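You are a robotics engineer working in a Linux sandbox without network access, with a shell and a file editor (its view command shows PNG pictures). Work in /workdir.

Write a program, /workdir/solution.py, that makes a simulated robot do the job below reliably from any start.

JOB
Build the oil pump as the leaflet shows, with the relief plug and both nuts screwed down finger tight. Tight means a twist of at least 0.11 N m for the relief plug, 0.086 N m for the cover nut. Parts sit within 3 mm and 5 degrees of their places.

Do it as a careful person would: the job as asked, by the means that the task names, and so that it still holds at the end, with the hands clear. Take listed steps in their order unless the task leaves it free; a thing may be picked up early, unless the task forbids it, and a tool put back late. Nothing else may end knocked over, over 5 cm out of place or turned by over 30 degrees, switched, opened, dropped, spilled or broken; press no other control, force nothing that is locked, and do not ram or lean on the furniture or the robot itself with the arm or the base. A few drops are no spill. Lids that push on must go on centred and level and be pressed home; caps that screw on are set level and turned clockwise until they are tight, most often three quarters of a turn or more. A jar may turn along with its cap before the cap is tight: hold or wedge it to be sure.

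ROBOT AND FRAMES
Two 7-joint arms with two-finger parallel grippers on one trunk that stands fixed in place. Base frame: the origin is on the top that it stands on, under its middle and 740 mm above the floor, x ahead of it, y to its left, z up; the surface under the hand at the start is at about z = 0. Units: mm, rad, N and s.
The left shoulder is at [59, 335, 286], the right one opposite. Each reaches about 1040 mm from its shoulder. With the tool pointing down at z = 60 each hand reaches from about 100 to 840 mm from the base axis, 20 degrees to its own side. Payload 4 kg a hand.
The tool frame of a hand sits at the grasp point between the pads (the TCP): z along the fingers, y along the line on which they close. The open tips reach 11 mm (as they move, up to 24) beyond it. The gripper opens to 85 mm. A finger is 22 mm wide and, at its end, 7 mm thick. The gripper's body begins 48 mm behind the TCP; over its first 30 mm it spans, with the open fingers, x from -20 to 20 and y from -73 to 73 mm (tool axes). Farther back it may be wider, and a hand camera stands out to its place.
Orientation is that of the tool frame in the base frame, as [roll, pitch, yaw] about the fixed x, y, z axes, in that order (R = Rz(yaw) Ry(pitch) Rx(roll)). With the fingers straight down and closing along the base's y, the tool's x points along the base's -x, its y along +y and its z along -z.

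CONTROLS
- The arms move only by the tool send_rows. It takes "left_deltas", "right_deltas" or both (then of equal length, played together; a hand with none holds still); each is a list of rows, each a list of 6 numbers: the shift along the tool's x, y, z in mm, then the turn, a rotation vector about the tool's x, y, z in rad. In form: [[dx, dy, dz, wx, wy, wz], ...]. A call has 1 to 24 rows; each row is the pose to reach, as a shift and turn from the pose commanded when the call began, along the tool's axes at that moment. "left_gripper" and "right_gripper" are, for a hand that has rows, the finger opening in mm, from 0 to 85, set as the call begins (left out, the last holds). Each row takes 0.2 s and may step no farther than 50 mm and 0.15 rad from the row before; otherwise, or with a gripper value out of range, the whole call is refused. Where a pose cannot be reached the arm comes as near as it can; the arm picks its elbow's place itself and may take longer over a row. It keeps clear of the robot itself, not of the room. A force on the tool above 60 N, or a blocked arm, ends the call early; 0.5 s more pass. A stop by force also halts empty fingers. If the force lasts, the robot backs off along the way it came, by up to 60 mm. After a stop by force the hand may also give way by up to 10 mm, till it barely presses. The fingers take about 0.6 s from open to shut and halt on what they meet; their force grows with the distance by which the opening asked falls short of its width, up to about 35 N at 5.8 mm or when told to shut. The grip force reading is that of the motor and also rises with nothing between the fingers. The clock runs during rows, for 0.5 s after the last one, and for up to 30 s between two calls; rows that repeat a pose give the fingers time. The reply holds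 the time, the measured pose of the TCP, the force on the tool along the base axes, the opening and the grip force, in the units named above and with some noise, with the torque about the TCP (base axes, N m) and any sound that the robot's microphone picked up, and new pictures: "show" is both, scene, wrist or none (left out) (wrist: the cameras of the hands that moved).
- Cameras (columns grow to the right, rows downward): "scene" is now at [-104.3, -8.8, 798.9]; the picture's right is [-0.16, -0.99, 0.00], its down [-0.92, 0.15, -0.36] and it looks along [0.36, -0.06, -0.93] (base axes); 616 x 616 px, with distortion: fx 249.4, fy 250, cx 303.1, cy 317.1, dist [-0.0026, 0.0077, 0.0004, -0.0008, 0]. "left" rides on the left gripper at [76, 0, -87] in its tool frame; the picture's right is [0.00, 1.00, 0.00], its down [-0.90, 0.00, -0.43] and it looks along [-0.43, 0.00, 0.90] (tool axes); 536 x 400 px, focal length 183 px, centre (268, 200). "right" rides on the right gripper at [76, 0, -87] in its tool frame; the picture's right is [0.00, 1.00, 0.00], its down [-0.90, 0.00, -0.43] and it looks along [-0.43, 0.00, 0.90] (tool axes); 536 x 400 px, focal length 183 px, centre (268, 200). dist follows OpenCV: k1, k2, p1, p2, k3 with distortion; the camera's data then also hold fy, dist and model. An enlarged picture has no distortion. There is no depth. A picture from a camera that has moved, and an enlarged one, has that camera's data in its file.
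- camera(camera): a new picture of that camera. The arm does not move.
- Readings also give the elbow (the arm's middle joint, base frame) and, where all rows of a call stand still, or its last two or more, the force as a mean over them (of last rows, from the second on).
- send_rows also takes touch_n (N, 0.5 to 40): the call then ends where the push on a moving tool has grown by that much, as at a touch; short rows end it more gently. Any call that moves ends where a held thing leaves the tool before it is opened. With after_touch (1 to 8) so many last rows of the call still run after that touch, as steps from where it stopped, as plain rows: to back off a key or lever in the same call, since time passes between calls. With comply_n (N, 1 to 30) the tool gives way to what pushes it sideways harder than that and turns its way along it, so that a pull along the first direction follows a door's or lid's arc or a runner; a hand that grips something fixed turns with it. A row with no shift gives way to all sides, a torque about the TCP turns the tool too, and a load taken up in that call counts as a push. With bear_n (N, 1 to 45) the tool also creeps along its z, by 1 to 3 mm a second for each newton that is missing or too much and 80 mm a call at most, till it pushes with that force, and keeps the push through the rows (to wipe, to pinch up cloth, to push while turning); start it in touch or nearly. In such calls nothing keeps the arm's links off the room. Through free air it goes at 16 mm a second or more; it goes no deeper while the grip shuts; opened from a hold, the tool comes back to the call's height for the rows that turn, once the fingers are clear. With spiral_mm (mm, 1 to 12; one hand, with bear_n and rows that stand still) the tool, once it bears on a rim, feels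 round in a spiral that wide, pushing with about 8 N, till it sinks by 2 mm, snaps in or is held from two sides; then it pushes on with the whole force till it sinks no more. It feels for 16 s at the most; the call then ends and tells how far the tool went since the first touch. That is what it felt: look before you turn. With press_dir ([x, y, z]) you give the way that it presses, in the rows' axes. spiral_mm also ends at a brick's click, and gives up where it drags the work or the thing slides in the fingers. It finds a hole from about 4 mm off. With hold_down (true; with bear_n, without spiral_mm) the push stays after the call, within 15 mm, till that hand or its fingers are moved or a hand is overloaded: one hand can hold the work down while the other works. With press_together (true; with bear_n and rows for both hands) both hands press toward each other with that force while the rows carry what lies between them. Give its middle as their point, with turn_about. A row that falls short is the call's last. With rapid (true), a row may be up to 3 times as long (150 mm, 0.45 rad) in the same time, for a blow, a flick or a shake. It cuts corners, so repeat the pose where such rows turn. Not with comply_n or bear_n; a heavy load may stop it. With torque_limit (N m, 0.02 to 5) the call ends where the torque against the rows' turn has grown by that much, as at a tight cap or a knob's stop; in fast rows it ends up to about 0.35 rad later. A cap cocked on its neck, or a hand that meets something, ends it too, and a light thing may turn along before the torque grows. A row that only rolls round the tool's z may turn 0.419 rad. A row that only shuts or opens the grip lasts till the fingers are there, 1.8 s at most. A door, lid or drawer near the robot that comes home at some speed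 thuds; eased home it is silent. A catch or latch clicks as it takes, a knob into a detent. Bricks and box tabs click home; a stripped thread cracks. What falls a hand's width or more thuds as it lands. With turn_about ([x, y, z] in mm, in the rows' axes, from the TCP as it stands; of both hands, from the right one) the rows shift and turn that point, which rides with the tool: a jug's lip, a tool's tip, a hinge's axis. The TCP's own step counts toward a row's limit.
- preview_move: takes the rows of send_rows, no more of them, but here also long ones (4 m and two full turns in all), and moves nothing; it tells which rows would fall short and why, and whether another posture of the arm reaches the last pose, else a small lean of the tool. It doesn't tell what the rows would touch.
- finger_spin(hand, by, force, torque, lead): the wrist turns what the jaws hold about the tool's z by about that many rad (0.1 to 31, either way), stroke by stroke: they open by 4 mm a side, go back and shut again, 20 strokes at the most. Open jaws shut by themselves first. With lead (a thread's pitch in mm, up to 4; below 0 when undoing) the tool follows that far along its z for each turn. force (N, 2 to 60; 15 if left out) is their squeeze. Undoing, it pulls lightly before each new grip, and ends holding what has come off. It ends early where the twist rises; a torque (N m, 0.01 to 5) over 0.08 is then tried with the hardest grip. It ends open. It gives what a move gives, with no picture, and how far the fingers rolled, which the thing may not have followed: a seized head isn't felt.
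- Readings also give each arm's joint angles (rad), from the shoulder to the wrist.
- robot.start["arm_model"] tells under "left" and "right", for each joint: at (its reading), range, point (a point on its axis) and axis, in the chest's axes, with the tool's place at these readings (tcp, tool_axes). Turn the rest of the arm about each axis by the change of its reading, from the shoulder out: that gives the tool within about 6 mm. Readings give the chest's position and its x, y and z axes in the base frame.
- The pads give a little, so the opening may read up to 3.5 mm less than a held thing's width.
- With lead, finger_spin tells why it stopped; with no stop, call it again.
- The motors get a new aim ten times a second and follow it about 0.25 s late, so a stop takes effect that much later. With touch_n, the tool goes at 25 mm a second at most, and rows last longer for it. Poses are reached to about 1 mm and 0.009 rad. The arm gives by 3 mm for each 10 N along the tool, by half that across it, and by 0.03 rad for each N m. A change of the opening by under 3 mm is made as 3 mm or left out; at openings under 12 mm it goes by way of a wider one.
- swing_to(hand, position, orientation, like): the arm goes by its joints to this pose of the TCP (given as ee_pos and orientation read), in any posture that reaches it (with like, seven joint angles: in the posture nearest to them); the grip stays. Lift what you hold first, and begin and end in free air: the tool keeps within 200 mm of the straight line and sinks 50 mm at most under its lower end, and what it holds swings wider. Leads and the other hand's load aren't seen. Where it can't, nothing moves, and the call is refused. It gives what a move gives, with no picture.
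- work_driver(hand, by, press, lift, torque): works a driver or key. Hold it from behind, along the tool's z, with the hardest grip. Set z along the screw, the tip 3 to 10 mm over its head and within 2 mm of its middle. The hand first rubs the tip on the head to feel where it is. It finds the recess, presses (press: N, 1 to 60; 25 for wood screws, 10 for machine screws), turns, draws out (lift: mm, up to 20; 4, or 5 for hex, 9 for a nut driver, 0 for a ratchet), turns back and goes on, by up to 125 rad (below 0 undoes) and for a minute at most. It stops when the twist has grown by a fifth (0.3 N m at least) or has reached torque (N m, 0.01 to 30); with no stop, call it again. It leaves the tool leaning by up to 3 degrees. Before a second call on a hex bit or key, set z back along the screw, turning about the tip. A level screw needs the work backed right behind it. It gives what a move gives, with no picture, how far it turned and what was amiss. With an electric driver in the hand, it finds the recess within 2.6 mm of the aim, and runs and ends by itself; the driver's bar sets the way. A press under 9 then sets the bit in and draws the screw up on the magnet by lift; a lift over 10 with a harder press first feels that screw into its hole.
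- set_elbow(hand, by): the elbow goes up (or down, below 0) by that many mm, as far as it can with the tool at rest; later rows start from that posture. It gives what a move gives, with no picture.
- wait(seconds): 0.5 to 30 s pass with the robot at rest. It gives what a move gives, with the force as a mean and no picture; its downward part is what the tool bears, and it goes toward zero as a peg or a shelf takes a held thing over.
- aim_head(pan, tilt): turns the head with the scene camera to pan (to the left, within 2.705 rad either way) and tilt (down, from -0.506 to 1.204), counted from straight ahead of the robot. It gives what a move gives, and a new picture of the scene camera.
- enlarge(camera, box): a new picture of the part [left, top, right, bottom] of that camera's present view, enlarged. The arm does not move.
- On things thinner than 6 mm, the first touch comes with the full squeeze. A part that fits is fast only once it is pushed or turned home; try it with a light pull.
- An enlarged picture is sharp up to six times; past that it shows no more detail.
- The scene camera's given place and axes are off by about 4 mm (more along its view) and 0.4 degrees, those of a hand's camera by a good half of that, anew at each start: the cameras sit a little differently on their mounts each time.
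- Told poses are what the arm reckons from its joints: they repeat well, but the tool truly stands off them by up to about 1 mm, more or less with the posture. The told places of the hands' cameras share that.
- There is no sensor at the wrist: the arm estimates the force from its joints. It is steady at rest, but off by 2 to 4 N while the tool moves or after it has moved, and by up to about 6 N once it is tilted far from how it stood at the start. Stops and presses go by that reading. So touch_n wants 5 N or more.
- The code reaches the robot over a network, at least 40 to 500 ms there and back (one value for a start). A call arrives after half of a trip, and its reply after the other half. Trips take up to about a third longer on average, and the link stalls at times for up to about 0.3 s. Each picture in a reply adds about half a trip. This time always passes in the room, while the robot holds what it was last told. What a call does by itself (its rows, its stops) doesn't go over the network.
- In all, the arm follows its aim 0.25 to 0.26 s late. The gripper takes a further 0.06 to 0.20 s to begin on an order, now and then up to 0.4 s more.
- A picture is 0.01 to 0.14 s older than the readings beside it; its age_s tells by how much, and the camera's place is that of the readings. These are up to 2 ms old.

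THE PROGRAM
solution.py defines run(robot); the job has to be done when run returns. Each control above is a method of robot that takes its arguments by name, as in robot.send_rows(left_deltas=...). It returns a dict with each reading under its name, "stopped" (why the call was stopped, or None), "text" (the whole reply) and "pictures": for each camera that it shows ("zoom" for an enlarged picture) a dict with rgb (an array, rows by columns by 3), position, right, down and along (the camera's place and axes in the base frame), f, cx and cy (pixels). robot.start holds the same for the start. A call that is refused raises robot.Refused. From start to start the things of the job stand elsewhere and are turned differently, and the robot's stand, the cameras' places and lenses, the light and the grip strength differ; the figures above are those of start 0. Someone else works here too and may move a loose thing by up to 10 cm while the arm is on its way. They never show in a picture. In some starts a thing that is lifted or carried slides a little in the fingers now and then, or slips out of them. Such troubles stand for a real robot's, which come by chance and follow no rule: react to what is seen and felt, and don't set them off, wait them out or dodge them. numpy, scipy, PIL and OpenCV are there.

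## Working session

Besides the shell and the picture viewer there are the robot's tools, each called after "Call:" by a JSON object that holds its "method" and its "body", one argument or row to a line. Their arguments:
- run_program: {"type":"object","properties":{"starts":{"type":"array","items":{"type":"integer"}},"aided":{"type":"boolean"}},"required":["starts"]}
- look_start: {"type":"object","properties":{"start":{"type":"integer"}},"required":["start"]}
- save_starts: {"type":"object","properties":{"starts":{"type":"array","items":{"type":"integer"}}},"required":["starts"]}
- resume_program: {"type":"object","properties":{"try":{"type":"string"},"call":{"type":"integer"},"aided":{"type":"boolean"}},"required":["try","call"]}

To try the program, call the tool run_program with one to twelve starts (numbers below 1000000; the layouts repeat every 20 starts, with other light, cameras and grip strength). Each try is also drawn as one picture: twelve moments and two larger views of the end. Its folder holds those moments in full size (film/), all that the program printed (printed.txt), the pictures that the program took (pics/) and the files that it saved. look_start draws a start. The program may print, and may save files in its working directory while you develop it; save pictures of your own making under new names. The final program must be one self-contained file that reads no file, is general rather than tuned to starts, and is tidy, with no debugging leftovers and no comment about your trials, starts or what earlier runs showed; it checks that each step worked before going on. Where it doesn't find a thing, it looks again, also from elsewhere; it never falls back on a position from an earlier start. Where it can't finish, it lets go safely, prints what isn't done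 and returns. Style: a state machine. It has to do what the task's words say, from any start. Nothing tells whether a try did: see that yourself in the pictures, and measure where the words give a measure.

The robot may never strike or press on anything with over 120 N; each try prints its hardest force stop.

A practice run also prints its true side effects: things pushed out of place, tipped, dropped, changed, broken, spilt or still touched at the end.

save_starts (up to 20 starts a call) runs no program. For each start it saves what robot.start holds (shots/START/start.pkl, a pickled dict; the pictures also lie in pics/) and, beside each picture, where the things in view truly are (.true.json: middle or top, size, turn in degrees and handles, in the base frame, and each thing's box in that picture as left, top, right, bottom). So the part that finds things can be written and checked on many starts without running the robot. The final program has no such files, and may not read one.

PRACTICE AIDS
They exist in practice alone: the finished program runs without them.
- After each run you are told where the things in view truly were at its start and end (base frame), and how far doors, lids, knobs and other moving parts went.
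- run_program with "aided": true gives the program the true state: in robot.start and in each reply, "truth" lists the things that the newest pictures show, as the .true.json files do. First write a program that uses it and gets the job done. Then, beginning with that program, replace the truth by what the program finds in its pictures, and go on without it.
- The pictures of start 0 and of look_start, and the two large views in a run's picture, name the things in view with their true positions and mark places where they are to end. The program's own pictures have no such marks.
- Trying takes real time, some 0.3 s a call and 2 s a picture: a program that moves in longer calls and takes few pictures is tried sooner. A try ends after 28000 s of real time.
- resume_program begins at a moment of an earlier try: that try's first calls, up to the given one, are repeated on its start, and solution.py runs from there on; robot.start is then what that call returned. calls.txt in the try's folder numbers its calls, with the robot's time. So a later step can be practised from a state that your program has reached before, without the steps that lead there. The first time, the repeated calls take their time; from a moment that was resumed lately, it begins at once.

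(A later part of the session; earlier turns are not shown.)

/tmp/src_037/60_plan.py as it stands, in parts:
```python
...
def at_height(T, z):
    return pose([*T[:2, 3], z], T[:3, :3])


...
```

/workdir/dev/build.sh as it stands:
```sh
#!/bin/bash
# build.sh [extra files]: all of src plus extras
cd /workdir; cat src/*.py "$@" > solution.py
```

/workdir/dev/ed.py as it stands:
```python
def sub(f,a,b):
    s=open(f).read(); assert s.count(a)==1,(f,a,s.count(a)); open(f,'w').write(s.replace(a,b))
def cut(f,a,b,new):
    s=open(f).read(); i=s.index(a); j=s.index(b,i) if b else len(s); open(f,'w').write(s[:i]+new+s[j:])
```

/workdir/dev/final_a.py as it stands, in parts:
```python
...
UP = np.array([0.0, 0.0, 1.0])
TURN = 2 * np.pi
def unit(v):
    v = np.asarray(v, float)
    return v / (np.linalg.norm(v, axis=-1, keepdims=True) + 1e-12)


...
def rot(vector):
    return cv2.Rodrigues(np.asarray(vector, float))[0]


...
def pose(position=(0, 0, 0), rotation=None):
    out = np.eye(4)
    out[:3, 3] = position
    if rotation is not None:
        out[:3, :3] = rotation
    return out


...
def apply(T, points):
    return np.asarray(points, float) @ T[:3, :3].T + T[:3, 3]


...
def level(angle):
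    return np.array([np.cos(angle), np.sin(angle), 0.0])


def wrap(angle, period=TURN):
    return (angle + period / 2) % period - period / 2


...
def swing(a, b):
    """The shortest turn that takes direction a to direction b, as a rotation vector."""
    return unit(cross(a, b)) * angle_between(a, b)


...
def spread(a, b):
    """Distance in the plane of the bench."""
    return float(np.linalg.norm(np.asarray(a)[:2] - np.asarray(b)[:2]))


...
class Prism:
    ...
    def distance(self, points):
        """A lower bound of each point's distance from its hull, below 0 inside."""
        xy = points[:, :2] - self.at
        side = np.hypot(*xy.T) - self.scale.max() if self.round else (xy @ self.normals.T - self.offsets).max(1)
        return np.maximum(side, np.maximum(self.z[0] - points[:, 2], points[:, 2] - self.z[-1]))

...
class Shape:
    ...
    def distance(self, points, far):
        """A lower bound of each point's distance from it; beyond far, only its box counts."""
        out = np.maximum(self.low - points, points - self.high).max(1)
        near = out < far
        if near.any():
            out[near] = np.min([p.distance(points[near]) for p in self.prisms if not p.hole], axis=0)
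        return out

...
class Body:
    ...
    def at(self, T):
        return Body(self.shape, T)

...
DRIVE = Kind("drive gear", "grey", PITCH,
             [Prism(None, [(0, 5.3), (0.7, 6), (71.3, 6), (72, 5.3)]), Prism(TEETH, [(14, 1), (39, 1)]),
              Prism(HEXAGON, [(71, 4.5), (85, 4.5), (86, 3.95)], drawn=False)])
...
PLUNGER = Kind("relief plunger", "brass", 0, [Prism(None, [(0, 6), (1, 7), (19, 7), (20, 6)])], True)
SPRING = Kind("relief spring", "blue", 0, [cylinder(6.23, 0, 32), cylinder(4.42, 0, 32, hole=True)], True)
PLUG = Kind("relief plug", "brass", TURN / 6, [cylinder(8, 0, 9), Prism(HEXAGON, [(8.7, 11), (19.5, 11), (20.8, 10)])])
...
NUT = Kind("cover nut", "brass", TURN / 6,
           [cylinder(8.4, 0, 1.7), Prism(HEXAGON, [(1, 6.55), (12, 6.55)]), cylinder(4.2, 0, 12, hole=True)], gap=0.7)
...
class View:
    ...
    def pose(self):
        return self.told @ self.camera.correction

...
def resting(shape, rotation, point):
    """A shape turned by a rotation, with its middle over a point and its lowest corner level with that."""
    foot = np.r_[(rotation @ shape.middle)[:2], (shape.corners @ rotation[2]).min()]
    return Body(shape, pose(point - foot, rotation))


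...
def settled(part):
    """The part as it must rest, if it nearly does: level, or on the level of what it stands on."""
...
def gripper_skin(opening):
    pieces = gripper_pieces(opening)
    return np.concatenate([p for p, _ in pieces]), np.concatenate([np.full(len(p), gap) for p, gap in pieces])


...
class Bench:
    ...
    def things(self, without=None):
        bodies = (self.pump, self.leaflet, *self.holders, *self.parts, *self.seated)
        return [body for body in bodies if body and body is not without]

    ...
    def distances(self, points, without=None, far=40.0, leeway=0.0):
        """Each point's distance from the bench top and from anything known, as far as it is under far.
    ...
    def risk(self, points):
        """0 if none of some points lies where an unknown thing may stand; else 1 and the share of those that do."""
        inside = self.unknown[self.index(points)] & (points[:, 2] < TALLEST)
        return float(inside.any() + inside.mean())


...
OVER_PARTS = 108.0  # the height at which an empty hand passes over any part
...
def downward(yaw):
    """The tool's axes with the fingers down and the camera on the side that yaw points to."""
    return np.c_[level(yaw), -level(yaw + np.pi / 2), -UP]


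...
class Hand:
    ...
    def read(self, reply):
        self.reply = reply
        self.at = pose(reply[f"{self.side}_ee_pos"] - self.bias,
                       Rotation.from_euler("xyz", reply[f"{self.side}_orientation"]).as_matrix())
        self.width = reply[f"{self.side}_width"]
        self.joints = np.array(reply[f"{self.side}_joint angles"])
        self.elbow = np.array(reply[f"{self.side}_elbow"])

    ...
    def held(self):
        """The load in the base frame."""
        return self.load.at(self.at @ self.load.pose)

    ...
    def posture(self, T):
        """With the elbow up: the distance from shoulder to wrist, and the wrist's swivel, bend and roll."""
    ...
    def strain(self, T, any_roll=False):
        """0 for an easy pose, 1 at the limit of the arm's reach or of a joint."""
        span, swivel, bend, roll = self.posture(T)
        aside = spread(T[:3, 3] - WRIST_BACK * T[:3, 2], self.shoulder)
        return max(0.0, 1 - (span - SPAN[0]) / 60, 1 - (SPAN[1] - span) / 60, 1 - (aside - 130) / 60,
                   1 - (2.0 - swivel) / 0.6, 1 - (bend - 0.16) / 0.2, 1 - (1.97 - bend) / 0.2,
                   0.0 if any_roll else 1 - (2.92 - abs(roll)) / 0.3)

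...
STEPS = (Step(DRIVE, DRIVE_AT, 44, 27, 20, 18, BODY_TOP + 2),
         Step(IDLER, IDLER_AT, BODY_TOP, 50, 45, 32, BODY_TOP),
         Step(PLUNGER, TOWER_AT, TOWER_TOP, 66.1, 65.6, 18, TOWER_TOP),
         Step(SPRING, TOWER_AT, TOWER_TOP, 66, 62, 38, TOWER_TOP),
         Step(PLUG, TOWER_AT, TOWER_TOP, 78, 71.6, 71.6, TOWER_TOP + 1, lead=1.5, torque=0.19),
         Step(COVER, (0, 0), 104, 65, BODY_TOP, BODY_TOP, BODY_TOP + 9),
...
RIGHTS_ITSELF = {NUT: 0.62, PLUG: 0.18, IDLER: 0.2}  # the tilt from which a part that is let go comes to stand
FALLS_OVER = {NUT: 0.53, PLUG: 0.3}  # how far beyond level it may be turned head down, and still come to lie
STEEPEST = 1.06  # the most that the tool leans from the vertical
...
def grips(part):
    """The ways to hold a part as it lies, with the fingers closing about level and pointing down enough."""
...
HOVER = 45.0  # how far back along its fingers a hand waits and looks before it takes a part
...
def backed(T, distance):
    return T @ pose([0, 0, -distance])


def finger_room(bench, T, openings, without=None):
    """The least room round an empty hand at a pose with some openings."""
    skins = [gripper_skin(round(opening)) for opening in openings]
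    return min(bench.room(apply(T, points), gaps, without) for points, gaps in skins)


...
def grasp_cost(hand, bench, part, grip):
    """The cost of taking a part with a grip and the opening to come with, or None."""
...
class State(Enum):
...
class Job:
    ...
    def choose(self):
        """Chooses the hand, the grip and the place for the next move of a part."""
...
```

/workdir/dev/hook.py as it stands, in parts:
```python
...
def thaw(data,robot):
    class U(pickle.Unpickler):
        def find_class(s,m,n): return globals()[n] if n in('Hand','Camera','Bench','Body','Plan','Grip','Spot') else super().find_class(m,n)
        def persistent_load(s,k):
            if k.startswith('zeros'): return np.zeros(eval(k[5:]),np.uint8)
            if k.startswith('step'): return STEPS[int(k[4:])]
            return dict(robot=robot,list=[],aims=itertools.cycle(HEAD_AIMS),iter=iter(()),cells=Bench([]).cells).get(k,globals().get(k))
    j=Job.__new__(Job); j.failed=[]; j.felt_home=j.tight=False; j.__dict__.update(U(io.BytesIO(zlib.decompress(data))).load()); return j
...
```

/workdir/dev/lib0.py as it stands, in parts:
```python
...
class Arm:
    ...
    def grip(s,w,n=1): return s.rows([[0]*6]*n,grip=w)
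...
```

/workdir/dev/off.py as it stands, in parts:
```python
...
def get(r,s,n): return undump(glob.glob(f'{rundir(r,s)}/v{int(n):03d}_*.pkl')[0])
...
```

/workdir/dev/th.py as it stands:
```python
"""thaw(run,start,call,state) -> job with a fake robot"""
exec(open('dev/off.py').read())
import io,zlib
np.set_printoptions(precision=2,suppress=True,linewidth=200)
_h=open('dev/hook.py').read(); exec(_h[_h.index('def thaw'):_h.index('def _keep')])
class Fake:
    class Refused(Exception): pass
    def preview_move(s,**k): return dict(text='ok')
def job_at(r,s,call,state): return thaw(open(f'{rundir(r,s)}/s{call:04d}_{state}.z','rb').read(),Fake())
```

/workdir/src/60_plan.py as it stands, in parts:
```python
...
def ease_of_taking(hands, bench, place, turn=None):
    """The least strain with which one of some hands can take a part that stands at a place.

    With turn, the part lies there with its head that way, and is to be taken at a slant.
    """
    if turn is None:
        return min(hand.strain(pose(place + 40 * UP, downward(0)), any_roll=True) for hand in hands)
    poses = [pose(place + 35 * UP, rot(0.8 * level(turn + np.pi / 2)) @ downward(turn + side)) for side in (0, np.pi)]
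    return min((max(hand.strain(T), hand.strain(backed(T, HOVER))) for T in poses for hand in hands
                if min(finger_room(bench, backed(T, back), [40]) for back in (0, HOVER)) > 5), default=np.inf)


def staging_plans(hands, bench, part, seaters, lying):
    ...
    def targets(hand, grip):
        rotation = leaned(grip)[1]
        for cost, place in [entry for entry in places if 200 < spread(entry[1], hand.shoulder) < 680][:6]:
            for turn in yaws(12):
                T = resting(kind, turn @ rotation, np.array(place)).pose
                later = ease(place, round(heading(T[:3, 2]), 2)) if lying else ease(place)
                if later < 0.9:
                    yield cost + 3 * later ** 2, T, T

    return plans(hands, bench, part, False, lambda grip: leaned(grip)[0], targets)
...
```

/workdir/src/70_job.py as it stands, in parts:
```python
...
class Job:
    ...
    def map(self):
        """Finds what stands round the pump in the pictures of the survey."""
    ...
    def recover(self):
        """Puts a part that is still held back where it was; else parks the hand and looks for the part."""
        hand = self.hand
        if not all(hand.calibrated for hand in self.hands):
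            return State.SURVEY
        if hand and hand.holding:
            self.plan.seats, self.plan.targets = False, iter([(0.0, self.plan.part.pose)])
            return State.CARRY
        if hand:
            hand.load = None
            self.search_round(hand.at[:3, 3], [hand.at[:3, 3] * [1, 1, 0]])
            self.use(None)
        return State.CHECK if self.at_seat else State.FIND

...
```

```bash
cd /workdir && cat src/45_gripper.py && cat > dev/t14.py <<'E'
exec(open('dev/th.py').read())
j=job_at(37,15,220,'choose')
b=j.bench
b.parts=[p for p in b.parts if p.shape is not PLUNGER]
for hd in (0,np.pi/2):
  R=rot(UP*hd)@rot([0,np.pi/2,0])
  part=resting(PLUNGER,R,np.array([221.,-201,0])); print('part',part.middle,part.axis)
  b.parts=[p for p in b.parts if p.shape is not PLUNGER]+[part]
  kind=PLUNGER
  def leaned(grip,lying=False):
        axes = grip.tool[:3, :3]
        lean = np.arctan2(axes[2, 0], -axes[2, 2])
        lean = wrap(lean, np.pi) if kind.two_ended else lean
        for daring in np.linspace(0, 1, 4):
            tilt = np.pi / 2 + daring * FALLS_OVER.get(kind, 0.0) if lying else daring * RIGHTS_ITSELF.get(kind, 0.0)
            tool_lean = lean - np.sign(lean) * tilt
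            rotation = downward(0) @ rot([0, tool_lean, 0]) @ axes.T
            clear = (grip.corners @ rotation[2]).min() - (kind.corners @ rotation[2]).min()
            if abs(tool_lean) < STEEPEST and clear > 1.2 and (abs(lean) > 0.5 or not lying):
                return 2 * (1 - np.cos(tool_lean)) + 0.5 * daring, rotation
        return None, None
  from collections import Counter
  C=Counter()
  for g in grips(part):
    T=part.pose@g.tool; lean=round(np.degrees(np.arccos(-T[2,2])))
    ok=leaned(g)[0] is not None
    C[lean,ok]+=1
    if ok:
      print(lean,round(g.cost,2),T[:3,2],T[:3,0],[ (round(h.strain(T),2),round(h.strain(backed(T,HOVER)),2),np.round(h.posture(T),2), (lambda r:r and round(r[0],2))(grasp_cost(h,b,part,g))) for h in j.hands], round(finger_room(b,T,(28,14),part),1))
  print(C)
E
python dev/t14.py | cut -c1-260 | head -90
```

```text
# ----------------------------------------------------------------------------- the gripper's shape

PAD_HALF, PAD_LENGTH = 11.0, 37.5
CAMERA_AT = (76, 0, -87)
UPPER_ARM, FOREARM, WRIST_BACK = 420.8, 314.4, 310.0


def tip_reach(opening):
    """How far the finger tips reach beyond the TCP at an opening."""
    return np.sqrt(57.5 ** 2 - (opening / 2 - 5.7) ** 2) - 33.0


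def box_skin(spans, step):
    axes = [np.linspace(a, b, int(abs(b - a) / step) + 2) for a, b in spans]
    grid = np.stack(np.meshgrid(*axes, indexing="ij"), -1)
    skin = np.ones(grid.shape[:3], bool)
    skin[1:-1, 1:-1, 1:-1] = False
    return grid[skin]


def tube_skin(a, b, radius, step):
    side = unit(np.cross(b - a, [0.31, 0.93, 0.17]))
    ring = regular(int(TURN * radius / step) + 4) @ [side, np.cross(unit(b - a), side)] * radius
    return (np.linspace(a, b, int(np.linalg.norm(b - a) / step) + 2)[:, None] + ring).reshape(-1, 3)


@lru_cache(maxsize=None)
def gripper_pieces(opening):
    """The convex pieces of a hand in its tool frame, each as points on its skin and the gap that they need."""
    half, tip = opening / 2, tip_reach(opening)
    finger = [(PAD_HALF, (0, 7), (-PAD_LENGTH, 0), 2.5, 0.0), (9, (7, 13), (-PAD_LENGTH, -4.5), 3.5, 0.0),
              (19, (0, 14), (-58, -38), 6, 1.0), (14, (13, 21), (-45, -30), 6, 1.0), (14, (14, 32), (-60, -41), 6, 1.0)]
    pieces = [(box_skin([(-x, x), side * (half + np.array(y)), tip + np.array(z)], step), gap)
              for side in (-1, 1) for x, y, z, step, gap in finger]
    return pieces + [(box_skin([(-20, 20), (-66, 66), (-78, min(tip - 57, -40))], 10), 3.0),
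                     (box_skin([(40, 95), (-25, 25), (-113, -75)], 12), 5.0),
                     (box_skin([(-60, -37), (-25, 25), (-115, -75)], 12), 5.0),
                     (tube_skin(-75 * UP, -125 * UP, 41, 12), 5.0),
                     (tube_skin(-125 * UP, -185 * UP, 58, 20), 8.0),
                     (tube_skin(-185 * UP, -360 * UP, 50, 25), 10.0)]


@lru_cache(maxsize=None)
def finger_tips(width):
    """A few points on the finger tips, when they are opened just enough to pass over a thing of some width."""
    tip = box_skin([(-PAD_HALF, PAD_HALF), (width / 2 + 2.5, width / 2 + 9.5), (-15, 0)], 12) + UP * tip_reach(width)
    return np.r_[tip, tip * [1, -1, 1]]


@lru_cache(maxsize=None)
def gripper_skin(opening):
    pieces = gripper_pieces(opening)
    return np.concatenate([p for p, _ in pieces]), np.concatenate([np.full(len(p), gap) for p, gap in pieces])


part [ 221. -201.    7.] [1. 0. 0.]
60 2.45 [-0.87 -0.   -0.5 ] [-0.5   0.    0.87] [(np.float64(1.04), 1.46, array([710.37,   0.76,   1.86,   2.35]), None), (np.float64(1.44), np.float64(1.35), array([483.34,   0.26,   1.35,   3.05]), None)] -5.9
60 2.45 [ 0.87 -0.   -0.5 ] [-0.5   0.   -0.87] [(0.0, 0.0, array([560.86,   1.1 ,   1.24,   0.56]), None), (np.float64(1.69), np.float64(1.42), array([214.71,   1.43,   0.68,  -0.91]), None)] -26.2
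60 2.45 [ 0.87 -0.   -0.5 ] [0.5  0.   0.87] [(0.0, 0.0, array([560.86,   1.1 ,   1.24,  -2.58]), np.float64(13.82)), (np.float64(1.69), np.float64(1.42), array([214.71,   1.43,   0.68,   2.23]), None)] 1.8
60 2.45 [-0.87 -0.   -0.5 ] [ 0.5  -0.   -0.87] [(np.float64(1.04), 1.46, array([710.37,   0.76,   1.86,  -0.8 ]), None), (0.0, 0.0, array([483.34,   0.26,   1.35,  -0.09]), None)] -26.2
Counter({(0, False): 36, (15, False): 28, (60, False): 24, (45, False): 20, (30, False): 20, (60, True): 4})
part [ 221. -201.    7.] [0. 1. 0.]
60 2.45 [-0.   -0.87 -0.5 ] [-0.   -0.5   0.87] [(2.02, 1.92, array([313.57,   2.61,   1.26,  -3.  ]), None), (np.float64(1.42), np.float64(1.3), array([467.01,   0.32,   1.3 ,  -3.04]), None)] 1.8
60 2.45 [ 0.    0.87 -0.5 ] [-0.   -0.5  -0.87] [(3.46, np.float64(3.93), array([848.21,   0.27,   2.46,   0.31]), None), (np.float64(1.13), np.float64(0.83), array([248.13,   1.19,   0.74,   0.6 ]), None)] -26.2
60 2.45 [ 0.    0.87 -0.5 ] [-0.    0.5   0.87] [(3.46, np.float64(3.93), array([848.21,   0.27,   2.46,  -2.83]), None), (np.float64(1.13), np.float64(0.83), array([248.13,   1.19,   0.74,  -2.54]), None)] 1.8
60 2.45 [ 0.   -0.87 -0.5 ] [ 0.    0.5  -0.87] [(2.02, 1.92, array([313.57,   2.61,   1.26,   0.14]), None), (0.0, 0.0, array([467.01,   0.32,   1.3 ,   0.1 ]), None)] -26.2
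Counter({(0, False): 36, (15, False): 28, (60, False): 24, (45, False): 20, (30, False): 20, (60, True): 4})
```

```bash
cd /workdir && cat > dev/e1.py <<'E'
exec(open('dev/ed.py').read())
sub('src/60_plan.py','''    With turn, the part lies there with its head that way, and is to be taken at a slant.
    """''','''    With turn, the part lies there with its head that way, and is to be taken at the steepest slant.
    """''')
sub('src/60_plan.py','''    poses = [pose(place + 35 * UP, rot(0.8 * level(turn + np.pi / 2)) @ downward(turn + side)) for side in (0, np.pi)]
    return min((max(hand.strain(T), hand.strain(backed(T, HOVER))) for T in poses for hand in hands
                if min(finger_room(bench, backed(T, back), [40]) for back in (0, HOVER)) > 5), default=np.inf)
''','''    T = pose(place + 30 * UP + 20 * level(turn), rot(STEEPEST * level(turn + np.pi / 2)) @ downward(turn + np.pi))
    poses = (T, backed(T, HOVER), at_height(backed(T, HOVER), OVER_PARTS + 50))
    strain = min(max(map(hand.strain, poses)) for hand in hands)
    if strain >= 1 or min(finger_room(bench, P, [40]) for P in poses) < 5:
        return np.inf
    return max(strain, 0.85 * (bench.risk(apply(T, gripper_skin(40)[0])) > 0))
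''')
sub('src/70_job.py','''        if hand:
            hand.load = None
''','''        if hand:
            if hand.load and self.plan.seats and spread(hand.held.middle, self.target[:3, 3]) < 80:
                self.at_seat = True  # it may have fallen in
            hand.load = None
''')
E
python dev/e1.py && dev/build.sh && python - <<'E'
exec(open('dev/th.py').read())
for side in (0,np.pi):
    print(rot(STEEPEST*level(np.pi/2))@downward(side))
E
```

```text
[[ 0.49 -0.   -0.87]
 [ 0.   -1.    0.  ]
 [-0.87  0.   -0.49]]
[[-0.49  0.   -0.87]
 [ 0.    1.    0.  ]
 [ 0.87 -0.   -0.49]]
```

```bash
cd /workdir && cat > dev/e2.py <<'E'
exec(open('dev/ed.py').read())
sub('src/60_plan.py','''    strain = min(max(map(hand.strain, poses)) for hand in hands)
    if strain >= 1 or min(finger_room(bench, P, [40]) for P in poses) < 5:
        return np.inf
    return max(strain, 0.85 * (bench.risk(apply(T, gripper_skin(40)[0])) > 0))
''','''    strain = min(max(map(hand.strain, poses)) for hand in hands)
    if strain >= 1 or bench.risk(apply(T, gripper_skin(40)[0])) or min(finger_room(bench, P, [40]) for P in poses) < 5:
        return np.inf
    return strain
''')
sub('src/60_plan.py','''                if later < 0.9:
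                    yield cost + 3 * later ** 2, T, T
''','''                as_it_lies = lying and spread(place, part.middle) < 50 and abs(T[:3, 2] @ part.axis) > 0.9
                if later < 0.9 and not as_it_lies:
                    yield cost + 3 * later ** 2, T, T
''')
E
python dev/e2.py && dev/build.sh && ls -d runs/03[6-9]* runs/04* | while read d; do n=$(ls $d | grep -c choose.z); echo -n "$(basename $d):$n "; done; sed -n 1,60p src/35_fit.py; cat src/42_parts.py
```

```text
036_start11:2 037_start11:10 037_start15:17 037_start18:9 037_start2:9 037_start5:24 037_start9:24 038_start10:10 038_start12:12 038_start13:9 038_start14:11 038_start16:8 038_start17:10 038_start19:13 038_start3:14 039_start17:0 040_start120:8 040_start121:9 040_start124:10 040_start126:9 040_start127:9 040_start128:12 040_start129:14 040_start137:10 040_start138:0 040_start139:10 041_start129:0 042_start129:4 043_start124:4 044_start124:7 045_start142:0 045_start143:0 045_start145:0 045_start149:0 045_start150:0 045_start151:0 045_start152:0 045_start153:0 045_start154:0 045_start155:0 045_start156:0 045_start158:0 046_start145:0 # ----------------------------------------------------------------------------- fitting shapes to edges

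FREE = (6, 6, 6, 0.3, 0.3, 0.3)  # how far a pose may be off: along and about three axes
FLAT = (10, 10, 0.01, 1e-4, 1e-4, 0.2)
FIXED = (0.01, 0.01, 0.01, 1e-4, 1e-4, 1e-4)


def seen_edges(body, view, others):
    points, along = body.edges(view.eye, others)
    shown = view.shows(points)
    return points[shown], along[shown]


def edge_normals(view, points, along):
    pixels = view.project(points)
    return pixels, unit(view.project(points + 0.1 * along) - pixels) @ [[0, 1], [-1, 0]]


def edge_misses(view, points, along, reach):
    """For each edge point: the direction across the line of sight, how far along it the picture has the edge,
    and the weight of that."""
    pixels, normals = edge_normals(view, points, along)
    across = unit(np.cross(points - view.eye, along))
    gain = np.sum((view.project(points + 0.01 * across) - pixels) * normals, axis=1) / 0.01
    offset, weight = view.nearest_edges(pixels, normals, max(1.5, reach / view.pixel_size(points.mean(0))))
    return across, offset / np.where(abs(gain) > 1e-3, gain, 1.0), weight


def fit(body, views, reaches, doubt=FREE, others=(), frame=None, camera_doubt=None):
    """The body moved so that its edges lie on those in the views, looked for within each reach in turn.

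    doubt holds it near its first pose, in the axes of frame. With camera_doubt, the correction of the
    views' camera is adjusted as well.
    """
    frame = pose(body.middle) if frame is None else frame
    edges = [(view, *seen_edges(body, view, others)) for view in views]
    edges = [entry for entry in edges if len(entry[1]) > 8]
    camera = views[0].camera
    stiffness = 1 / np.r_[doubt, camera_doubt or FIXED] ** 2
    state = np.zeros(12)
    if camera_doubt:
        state[6:] = np.r_[camera.correction[:3, 3], rotvec(camera.correction[:3, :3])]
    motion = np.eye(4)
    for reach in reaches if edges else ():
        rows, misses, weights = [], [], []
        for view, points, along in edges:
            points, along = apply(motion, points), along @ motion[:3, :3].T
            across, miss, weight = edge_misses(view, points, along, reach)
            axes, lens = frame[:3, :3], view.pose[:3, :3] * bool(camera_doubt)
            rows.append(np.c_[across @ axes, np.cross(points - apply(motion, frame[:3, 3]), across) @ axes,
                              -across @ lens, -np.cross(points - view.eye, across) @ lens])
            misses.append(miss)
            weights.append(weight / (len(weight) + 40) * 8 / (0.1 + 0.2 * view.pixel_size(body.middle)) ** 2)
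        rows, misses, weights = map(np.concatenate, (rows, misses, weights))
        step = np.zeros(12)
        for _ in range(5):
            weighed = rows.T * weights / (1 + ((misses - rows @ step) / (0.3 * reach)) ** 2)
            step = np.linalg.solve(weighed @ rows + np.diag(stiffness), weighed @ misses - stiffness * state)
        state += step
        motion = frame @ pose(state[:3], rot(state[3:6])) @ inverse(frame)
# ----------------------------------------------------------------------------- finding the parts

# Parts that look alike from afar, with the area that they cover and the height of its middle.
LOOKALIKES = (((PLUNGER, PLUG, NUT), 250, 12), ((DRIVE, IDLER), 1400, 25), ((SPRING,), 350, 15), ((COVER,), 7500, 8))
CLOSE = (3, 2, 1.2, 0.8, 0.6)  # the reaches of a fit in close views


@dataclass(eq=False)
class Spot:
    """A place where one of some kinds of part may be, within reach of its middle."""
    kinds: tuple
    middle: np.ndarray
    merit: float
    reach: float = 20.0


def spots_in(view, bench, wanted):
    """The patches in a view that no known thing accounts for and that may be parts of the wanted kinds."""
    size = view.pixel_size(view.on_level(view.size / 2, 0))

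    def area_of(pieces, margin):
        return grown(view.cover(pieces), margin / size)

    plate, metal = area_of(bench.pump.pieces()[:1], 3), area_of(bench.pump.pieces()[1:], 2)
    bodies = bench.parts + bench.seated + bench.robot + [bench.leaflet]
    known = area_of([piece for body in bodies if body for piece in body.pieces()], 3)
    plain = view.colours["bench"] | view.colours["red"] | plate | metal | known | ~view.clear
    for kinds, usual, height in LOOKALIKES:
        if not set(kinds) & set(wanted):
            continue
        colour = kinds[0].colour
        mask = view.colours[colour] & ~known & {"brass": True, "grey": ~metal, "blue": ~plate & ~metal}[colour]
        thin = np.sqrt(usual) / (9 if colour == "grey" else 12) / size
        gap = (5.0 if SPRING in kinds else 1.5) / size  # seen from its end, the spring is a thin ring
        mask = grown(grown(grown(grown(mask, gap), -gap), -thin), thin)
        for middle, area, region in blobs(view, mask, height, usual / 8, usual * 3.5):
            around = grown(region, 16 / size) & ~grown(region, 8 / size)
            merit = (share(plain, around) ** 3 * min(1.0, area / usual) ** 0.5
                     * np.exp(-(spread(middle, bench.pump.middle) / 560) ** 4))
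            if merit > 0.1 and middle[0] > -20:
                yield Spot(kinds, middle, merit, 20.0 if area > 0.6 * usual else 12 + np.sqrt(usual) / 2)


def attitudes(kind, tilts):
    """The rotations of a part with its axis at some tilts from the vertical."""
    rotations = []
    for tilt in tilts:
        if tilt == 0 or tilt == np.pi and not kind.two_ended:
            turns = yaws(int(kind.period * kind.radius / 5) + 3, kind.period) if kind.period else [np.eye(3)]
            rotations += [turn @ rot([0, tilt, 0]) for turn in turns]
        elif kind is not COVER and (tilt < 1.7 or not kind.two_ended):
            spins = yaws(int(kind.period / 0.3), kind.period) if kind.period else [np.eye(3)]
            rotations += [turn @ rot([0, tilt, 0]) @ spin for turn in yaws(12 if tilt < 0.5 else 24) for spin in spins]
    return rotations


def colour_share(part, views, others):
    """The share of the part's outline in the views that has its colour."""
    shares = []
    for view in views:
        points = seen_edges(part, view, others)[0]
        coloured = grown(view.colours[part.shape.colour], 2 / view.pixel_size(part.middle))
        shares.extend(coloured[view.index(view.project(points))])
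    return float(np.mean(shares or [0]))


def plausible(part, views, others, pump):
    """Whether a part has its colour and lies neither in the bench nor in the pump. A spring has to show coils."""
    core = part.middle + 0.7 * (apply(part.pose, part.shape.corners) - part.middle)
    if part.lowest < -4 or PUMP.contains(apply(inverse(pump.pose), core)).mean() > 0.15:
        return False
    if part.shape is SPRING:
        inner = apply(part.pose, lattice((2, 2, 12), 2) + SPRING.middle)
        gaps = [view.edge_distances.min(0)[view.index(view.project(inner))] * view.pixel_size(part.middle)
                for view in views]
        if np.mean(np.array(gaps) < 1.0) < 0.7:
            return False
    return colour_share(part, views, others) > 0.3


def recognise(spot, views, bench):
    """The part that the views show at a spot, or None. Of several that fit, the one with the most edge confirmed."""
    others = bench.near(spot.middle, spot.reach + 60)
    levels = [0.0, 11.0] + [BODY_TOP + 4] * (spread(spot.middle, bench.pump.middle) < 80)
    found = []
    for tilts in ((0, 0.38, 1.66, np.pi), (0.8, 1.25, 2.1, 2.7)):
        for kind, tilt in itertools.product(spot.kinds, tilts):
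            flat = lattice((spot.reach, spot.reach, 0), 2 if kind.radius < 40 else 3)
            offsets = np.concatenate([flat + UP * z for z in levels])
            guesses = search(kind, attitudes(kind, [tilt]), spot.middle * [1, 1, 0], offsets, views, 1.5, keep=3,
                             colour=kind.colour)
            if kind is DRIVE and 1 < tilt < 2:  # its teeth look the same with the shaft the other way round
                guesses += [guess.at(guess.pose @ pose(53 * UP, rot([np.pi, 0, 0]))) for guess in guesses]
            for guess in guesses:
                part = refined(guess, views, CLOSE, FREE, others)
                hits = confirmed(part, views, others)
                if hits.mean() > 0.47 and plausible(part, views, others, bench.pump):
                    found.append((np.sum(hits - 0.4) * kind.gap, hits.mean(), part))
        if found and max(found, key=lambda entry: entry[0])[1] > 0.55:
            break
    return settled(max(found, key=lambda entry: entry[0])[2]) if found else None


def settled(part):
    """The part as it must rest, if it nearly does: level, or on the level of what it stands on."""
    kind, middle, rotation = part.shape, part.middle, part.pose[:3, :3]
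    if kind.two_ended and part.axis[2] < 0:
        rotation = rotation @ rot([np.pi, 0, 0])
    if abs(rotation[2, 2]) > 0.995:
        rotation = rot(swing(rotation[:, 2], UP * np.sign(rotation[2, 2]))) @ rotation
    elif not kind.period:
        rotation = rot(UP * heading(rotation[:, 2])) @ rot([0, angle_between(rotation[:, 2], UP), 0])
    part = part.at(pose(middle - rotation @ kind.middle, rotation))
    drop = min((part.lowest - z for z in (0.0, HOLDER_TOP, PLATE_TOP)), key=abs)
    return part.at(shifted(part.pose, -UP * drop)) if abs(drop) < 1.0 or part.lowest < 3 else part
```

```bash
cd /workdir && cat > dev/t15.py <<'E'
exec(open('dev/th.py').read())
import glob,sys
rng=np.random.default_rng(int(sys.argv[1]))
dirs=sorted(glob.glob('runs/037_*')+glob.glob('runs/038_*')+glob.glob('runs/040_*'))
dirs=[d for d in dirs if glob.glob(d+'/*choose.z')][int(sys.argv[1])%2::2]
t00=time.time()
for d in dirs:
  f=sorted(glob.glob(d+'/*choose.z'))[2]
  out=[]
  for kind,tilt in ((PLUNGER,np.pi/2),(PLUNGER,np.pi/2),(PLUNGER,np.pi/2),(SPRING,np.pi/2),(PLUG,np.pi),(PLUG,1.7),(NUT,np.pi),(NUT,1.7),(DRIVE,1.66)):
    j=thaw(open(f,'rb').read(),Fake()); b=j.bench
    j.note_trouble=lambda t:None
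    j.steps=[s for s in STEPS if s.kind is kind][-1:]; j.failed=[]
    b.parts=[p for p in b.parts if p.shape is not kind]
    if kind is DRIVE: b.seated=[]
    while True:
        pl=b.pump.middle*[1,1,0]+np.r_[rng.uniform(-260,260,2),0]
        if pl[0]>130 and b.distances(np.array([pl+8*UP]),far=60)[0]>7.9 and min(x.distance(np.array([pl+5*UP]),80)[0] for x in b.things())>kind.radius+12: break
    part=resting(kind,rot(UP*rng.uniform(0,TURN))@rot([0,tilt,0]),pl); b.parts.append(part)
    seq=''
    for k in range(7):
        st=j.choose()
        if st is not State.GRASP: seq+='X'; break
        p=j.plan; j.hand=p.hand
        if p.seats: seq+='S'; break
        T=next(p.targets)[1]; b.parts.remove(p.part)
        z=T[2,2]
        if abs(z)>0.75: R=rot(swing(T[:3,2],UP*np.sign(z)))@T[:3,:3]; seq+='u'
        else:
            R=T[:3,:3]; seq+='l'
            if kind.period: R=rot(swing(T[:3,2],unit(T[:3,2]*[1,1,0])+UP*np.tan(np.pi/2-(1.66 if kind is DRIVE else 1.7))))@R
        b.parts.append(settled(resting(kind,R,p.part.at(T).middle*[1,1,0])))
    out.append(kind.name.split()[-1][:4]+':'+seq+('' if seq[-1]=='S' else str(pl[:2].round())))
  print(d[5:],' '.join(out),round(time.time()-t00),flush=True)
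E
(timeout 560 python dev/t15.py 0 > /tmp/a0.txt 2>&1 &  timeout 560 python dev/t15.py 1 > /tmp/a1.txt 2>&1; wait); cat /tmp/a0.txt /tmp/a1.txt
```

```text
037_start11 plun:luS plun:uS plun:luS spri:uS plug:luS plug:luS nut:luS nut:uS gear:S 65
037_start18 plun:luS plun:luS plun:X[526. 414.] spri:luS plug:luS plug:luS nut:luS nut:uS gear:lS 162
037_start5 plun:luS plun:luS plun:luS spri:uS plug:luS plug:luS nut:luS nut:uS gear:lS 251
038_start10 plun:uS plun:luS plun:luS spri:uS plug:luS plug:luS nut:luS nut:uS gear:S 331
038_start13 plun:uS plun:luS plun:luS spri:uS plug:luS plug:uS nut:luS nut:uS gear:S 389
038_start16 plun:luS plun:uS plun:luS spri:X[144. 330.] plug:luS plug:luS nut:luS nut:uS gear:S 444
038_start19 plun:luS plun:luS plun:luS spri:uS plug:luS plug:uS nut:luS nut:luS gear:S 514
037_start15 plun:luS plun:luS plun:luS spri:uS plug:luS plug:luS nut:luS nut:uS gear:lS 81
037_start2 plun:luS plun:luS plun:luS spri:uS plug:luS plug:luS nut:luS nut:uS gear:lS 162
037_start9 plun:luS plun:luS plun:luS spri:uS plug:luS plug:luS nut:X[282. 100.] nut:uS gear:uS 249
038_start12 plun:luS plun:luS plun:luS spri:luS plug:luS plug:luS nut:luS nut:uS gear:S 329
038_start14 plun:luS plun:luS plun:luS spri:uS plug:luS plug:uS nut:luS nut:uS gear:S 410
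038_start17 plun:luS plun:luS plun:luS spri:uS plug:luS plug:uS nut:luS nut:uS gear:S 468
038_start3 plun:luS plun:luS plun:uS spri:uS plug:luS plug:luS nut:luS nut:luS gear:S 520
```

```bash
cd /workdir && dev/build.sh dev/hook.py && awk 'length>120' src/*.py
```

```text
(no output)
```

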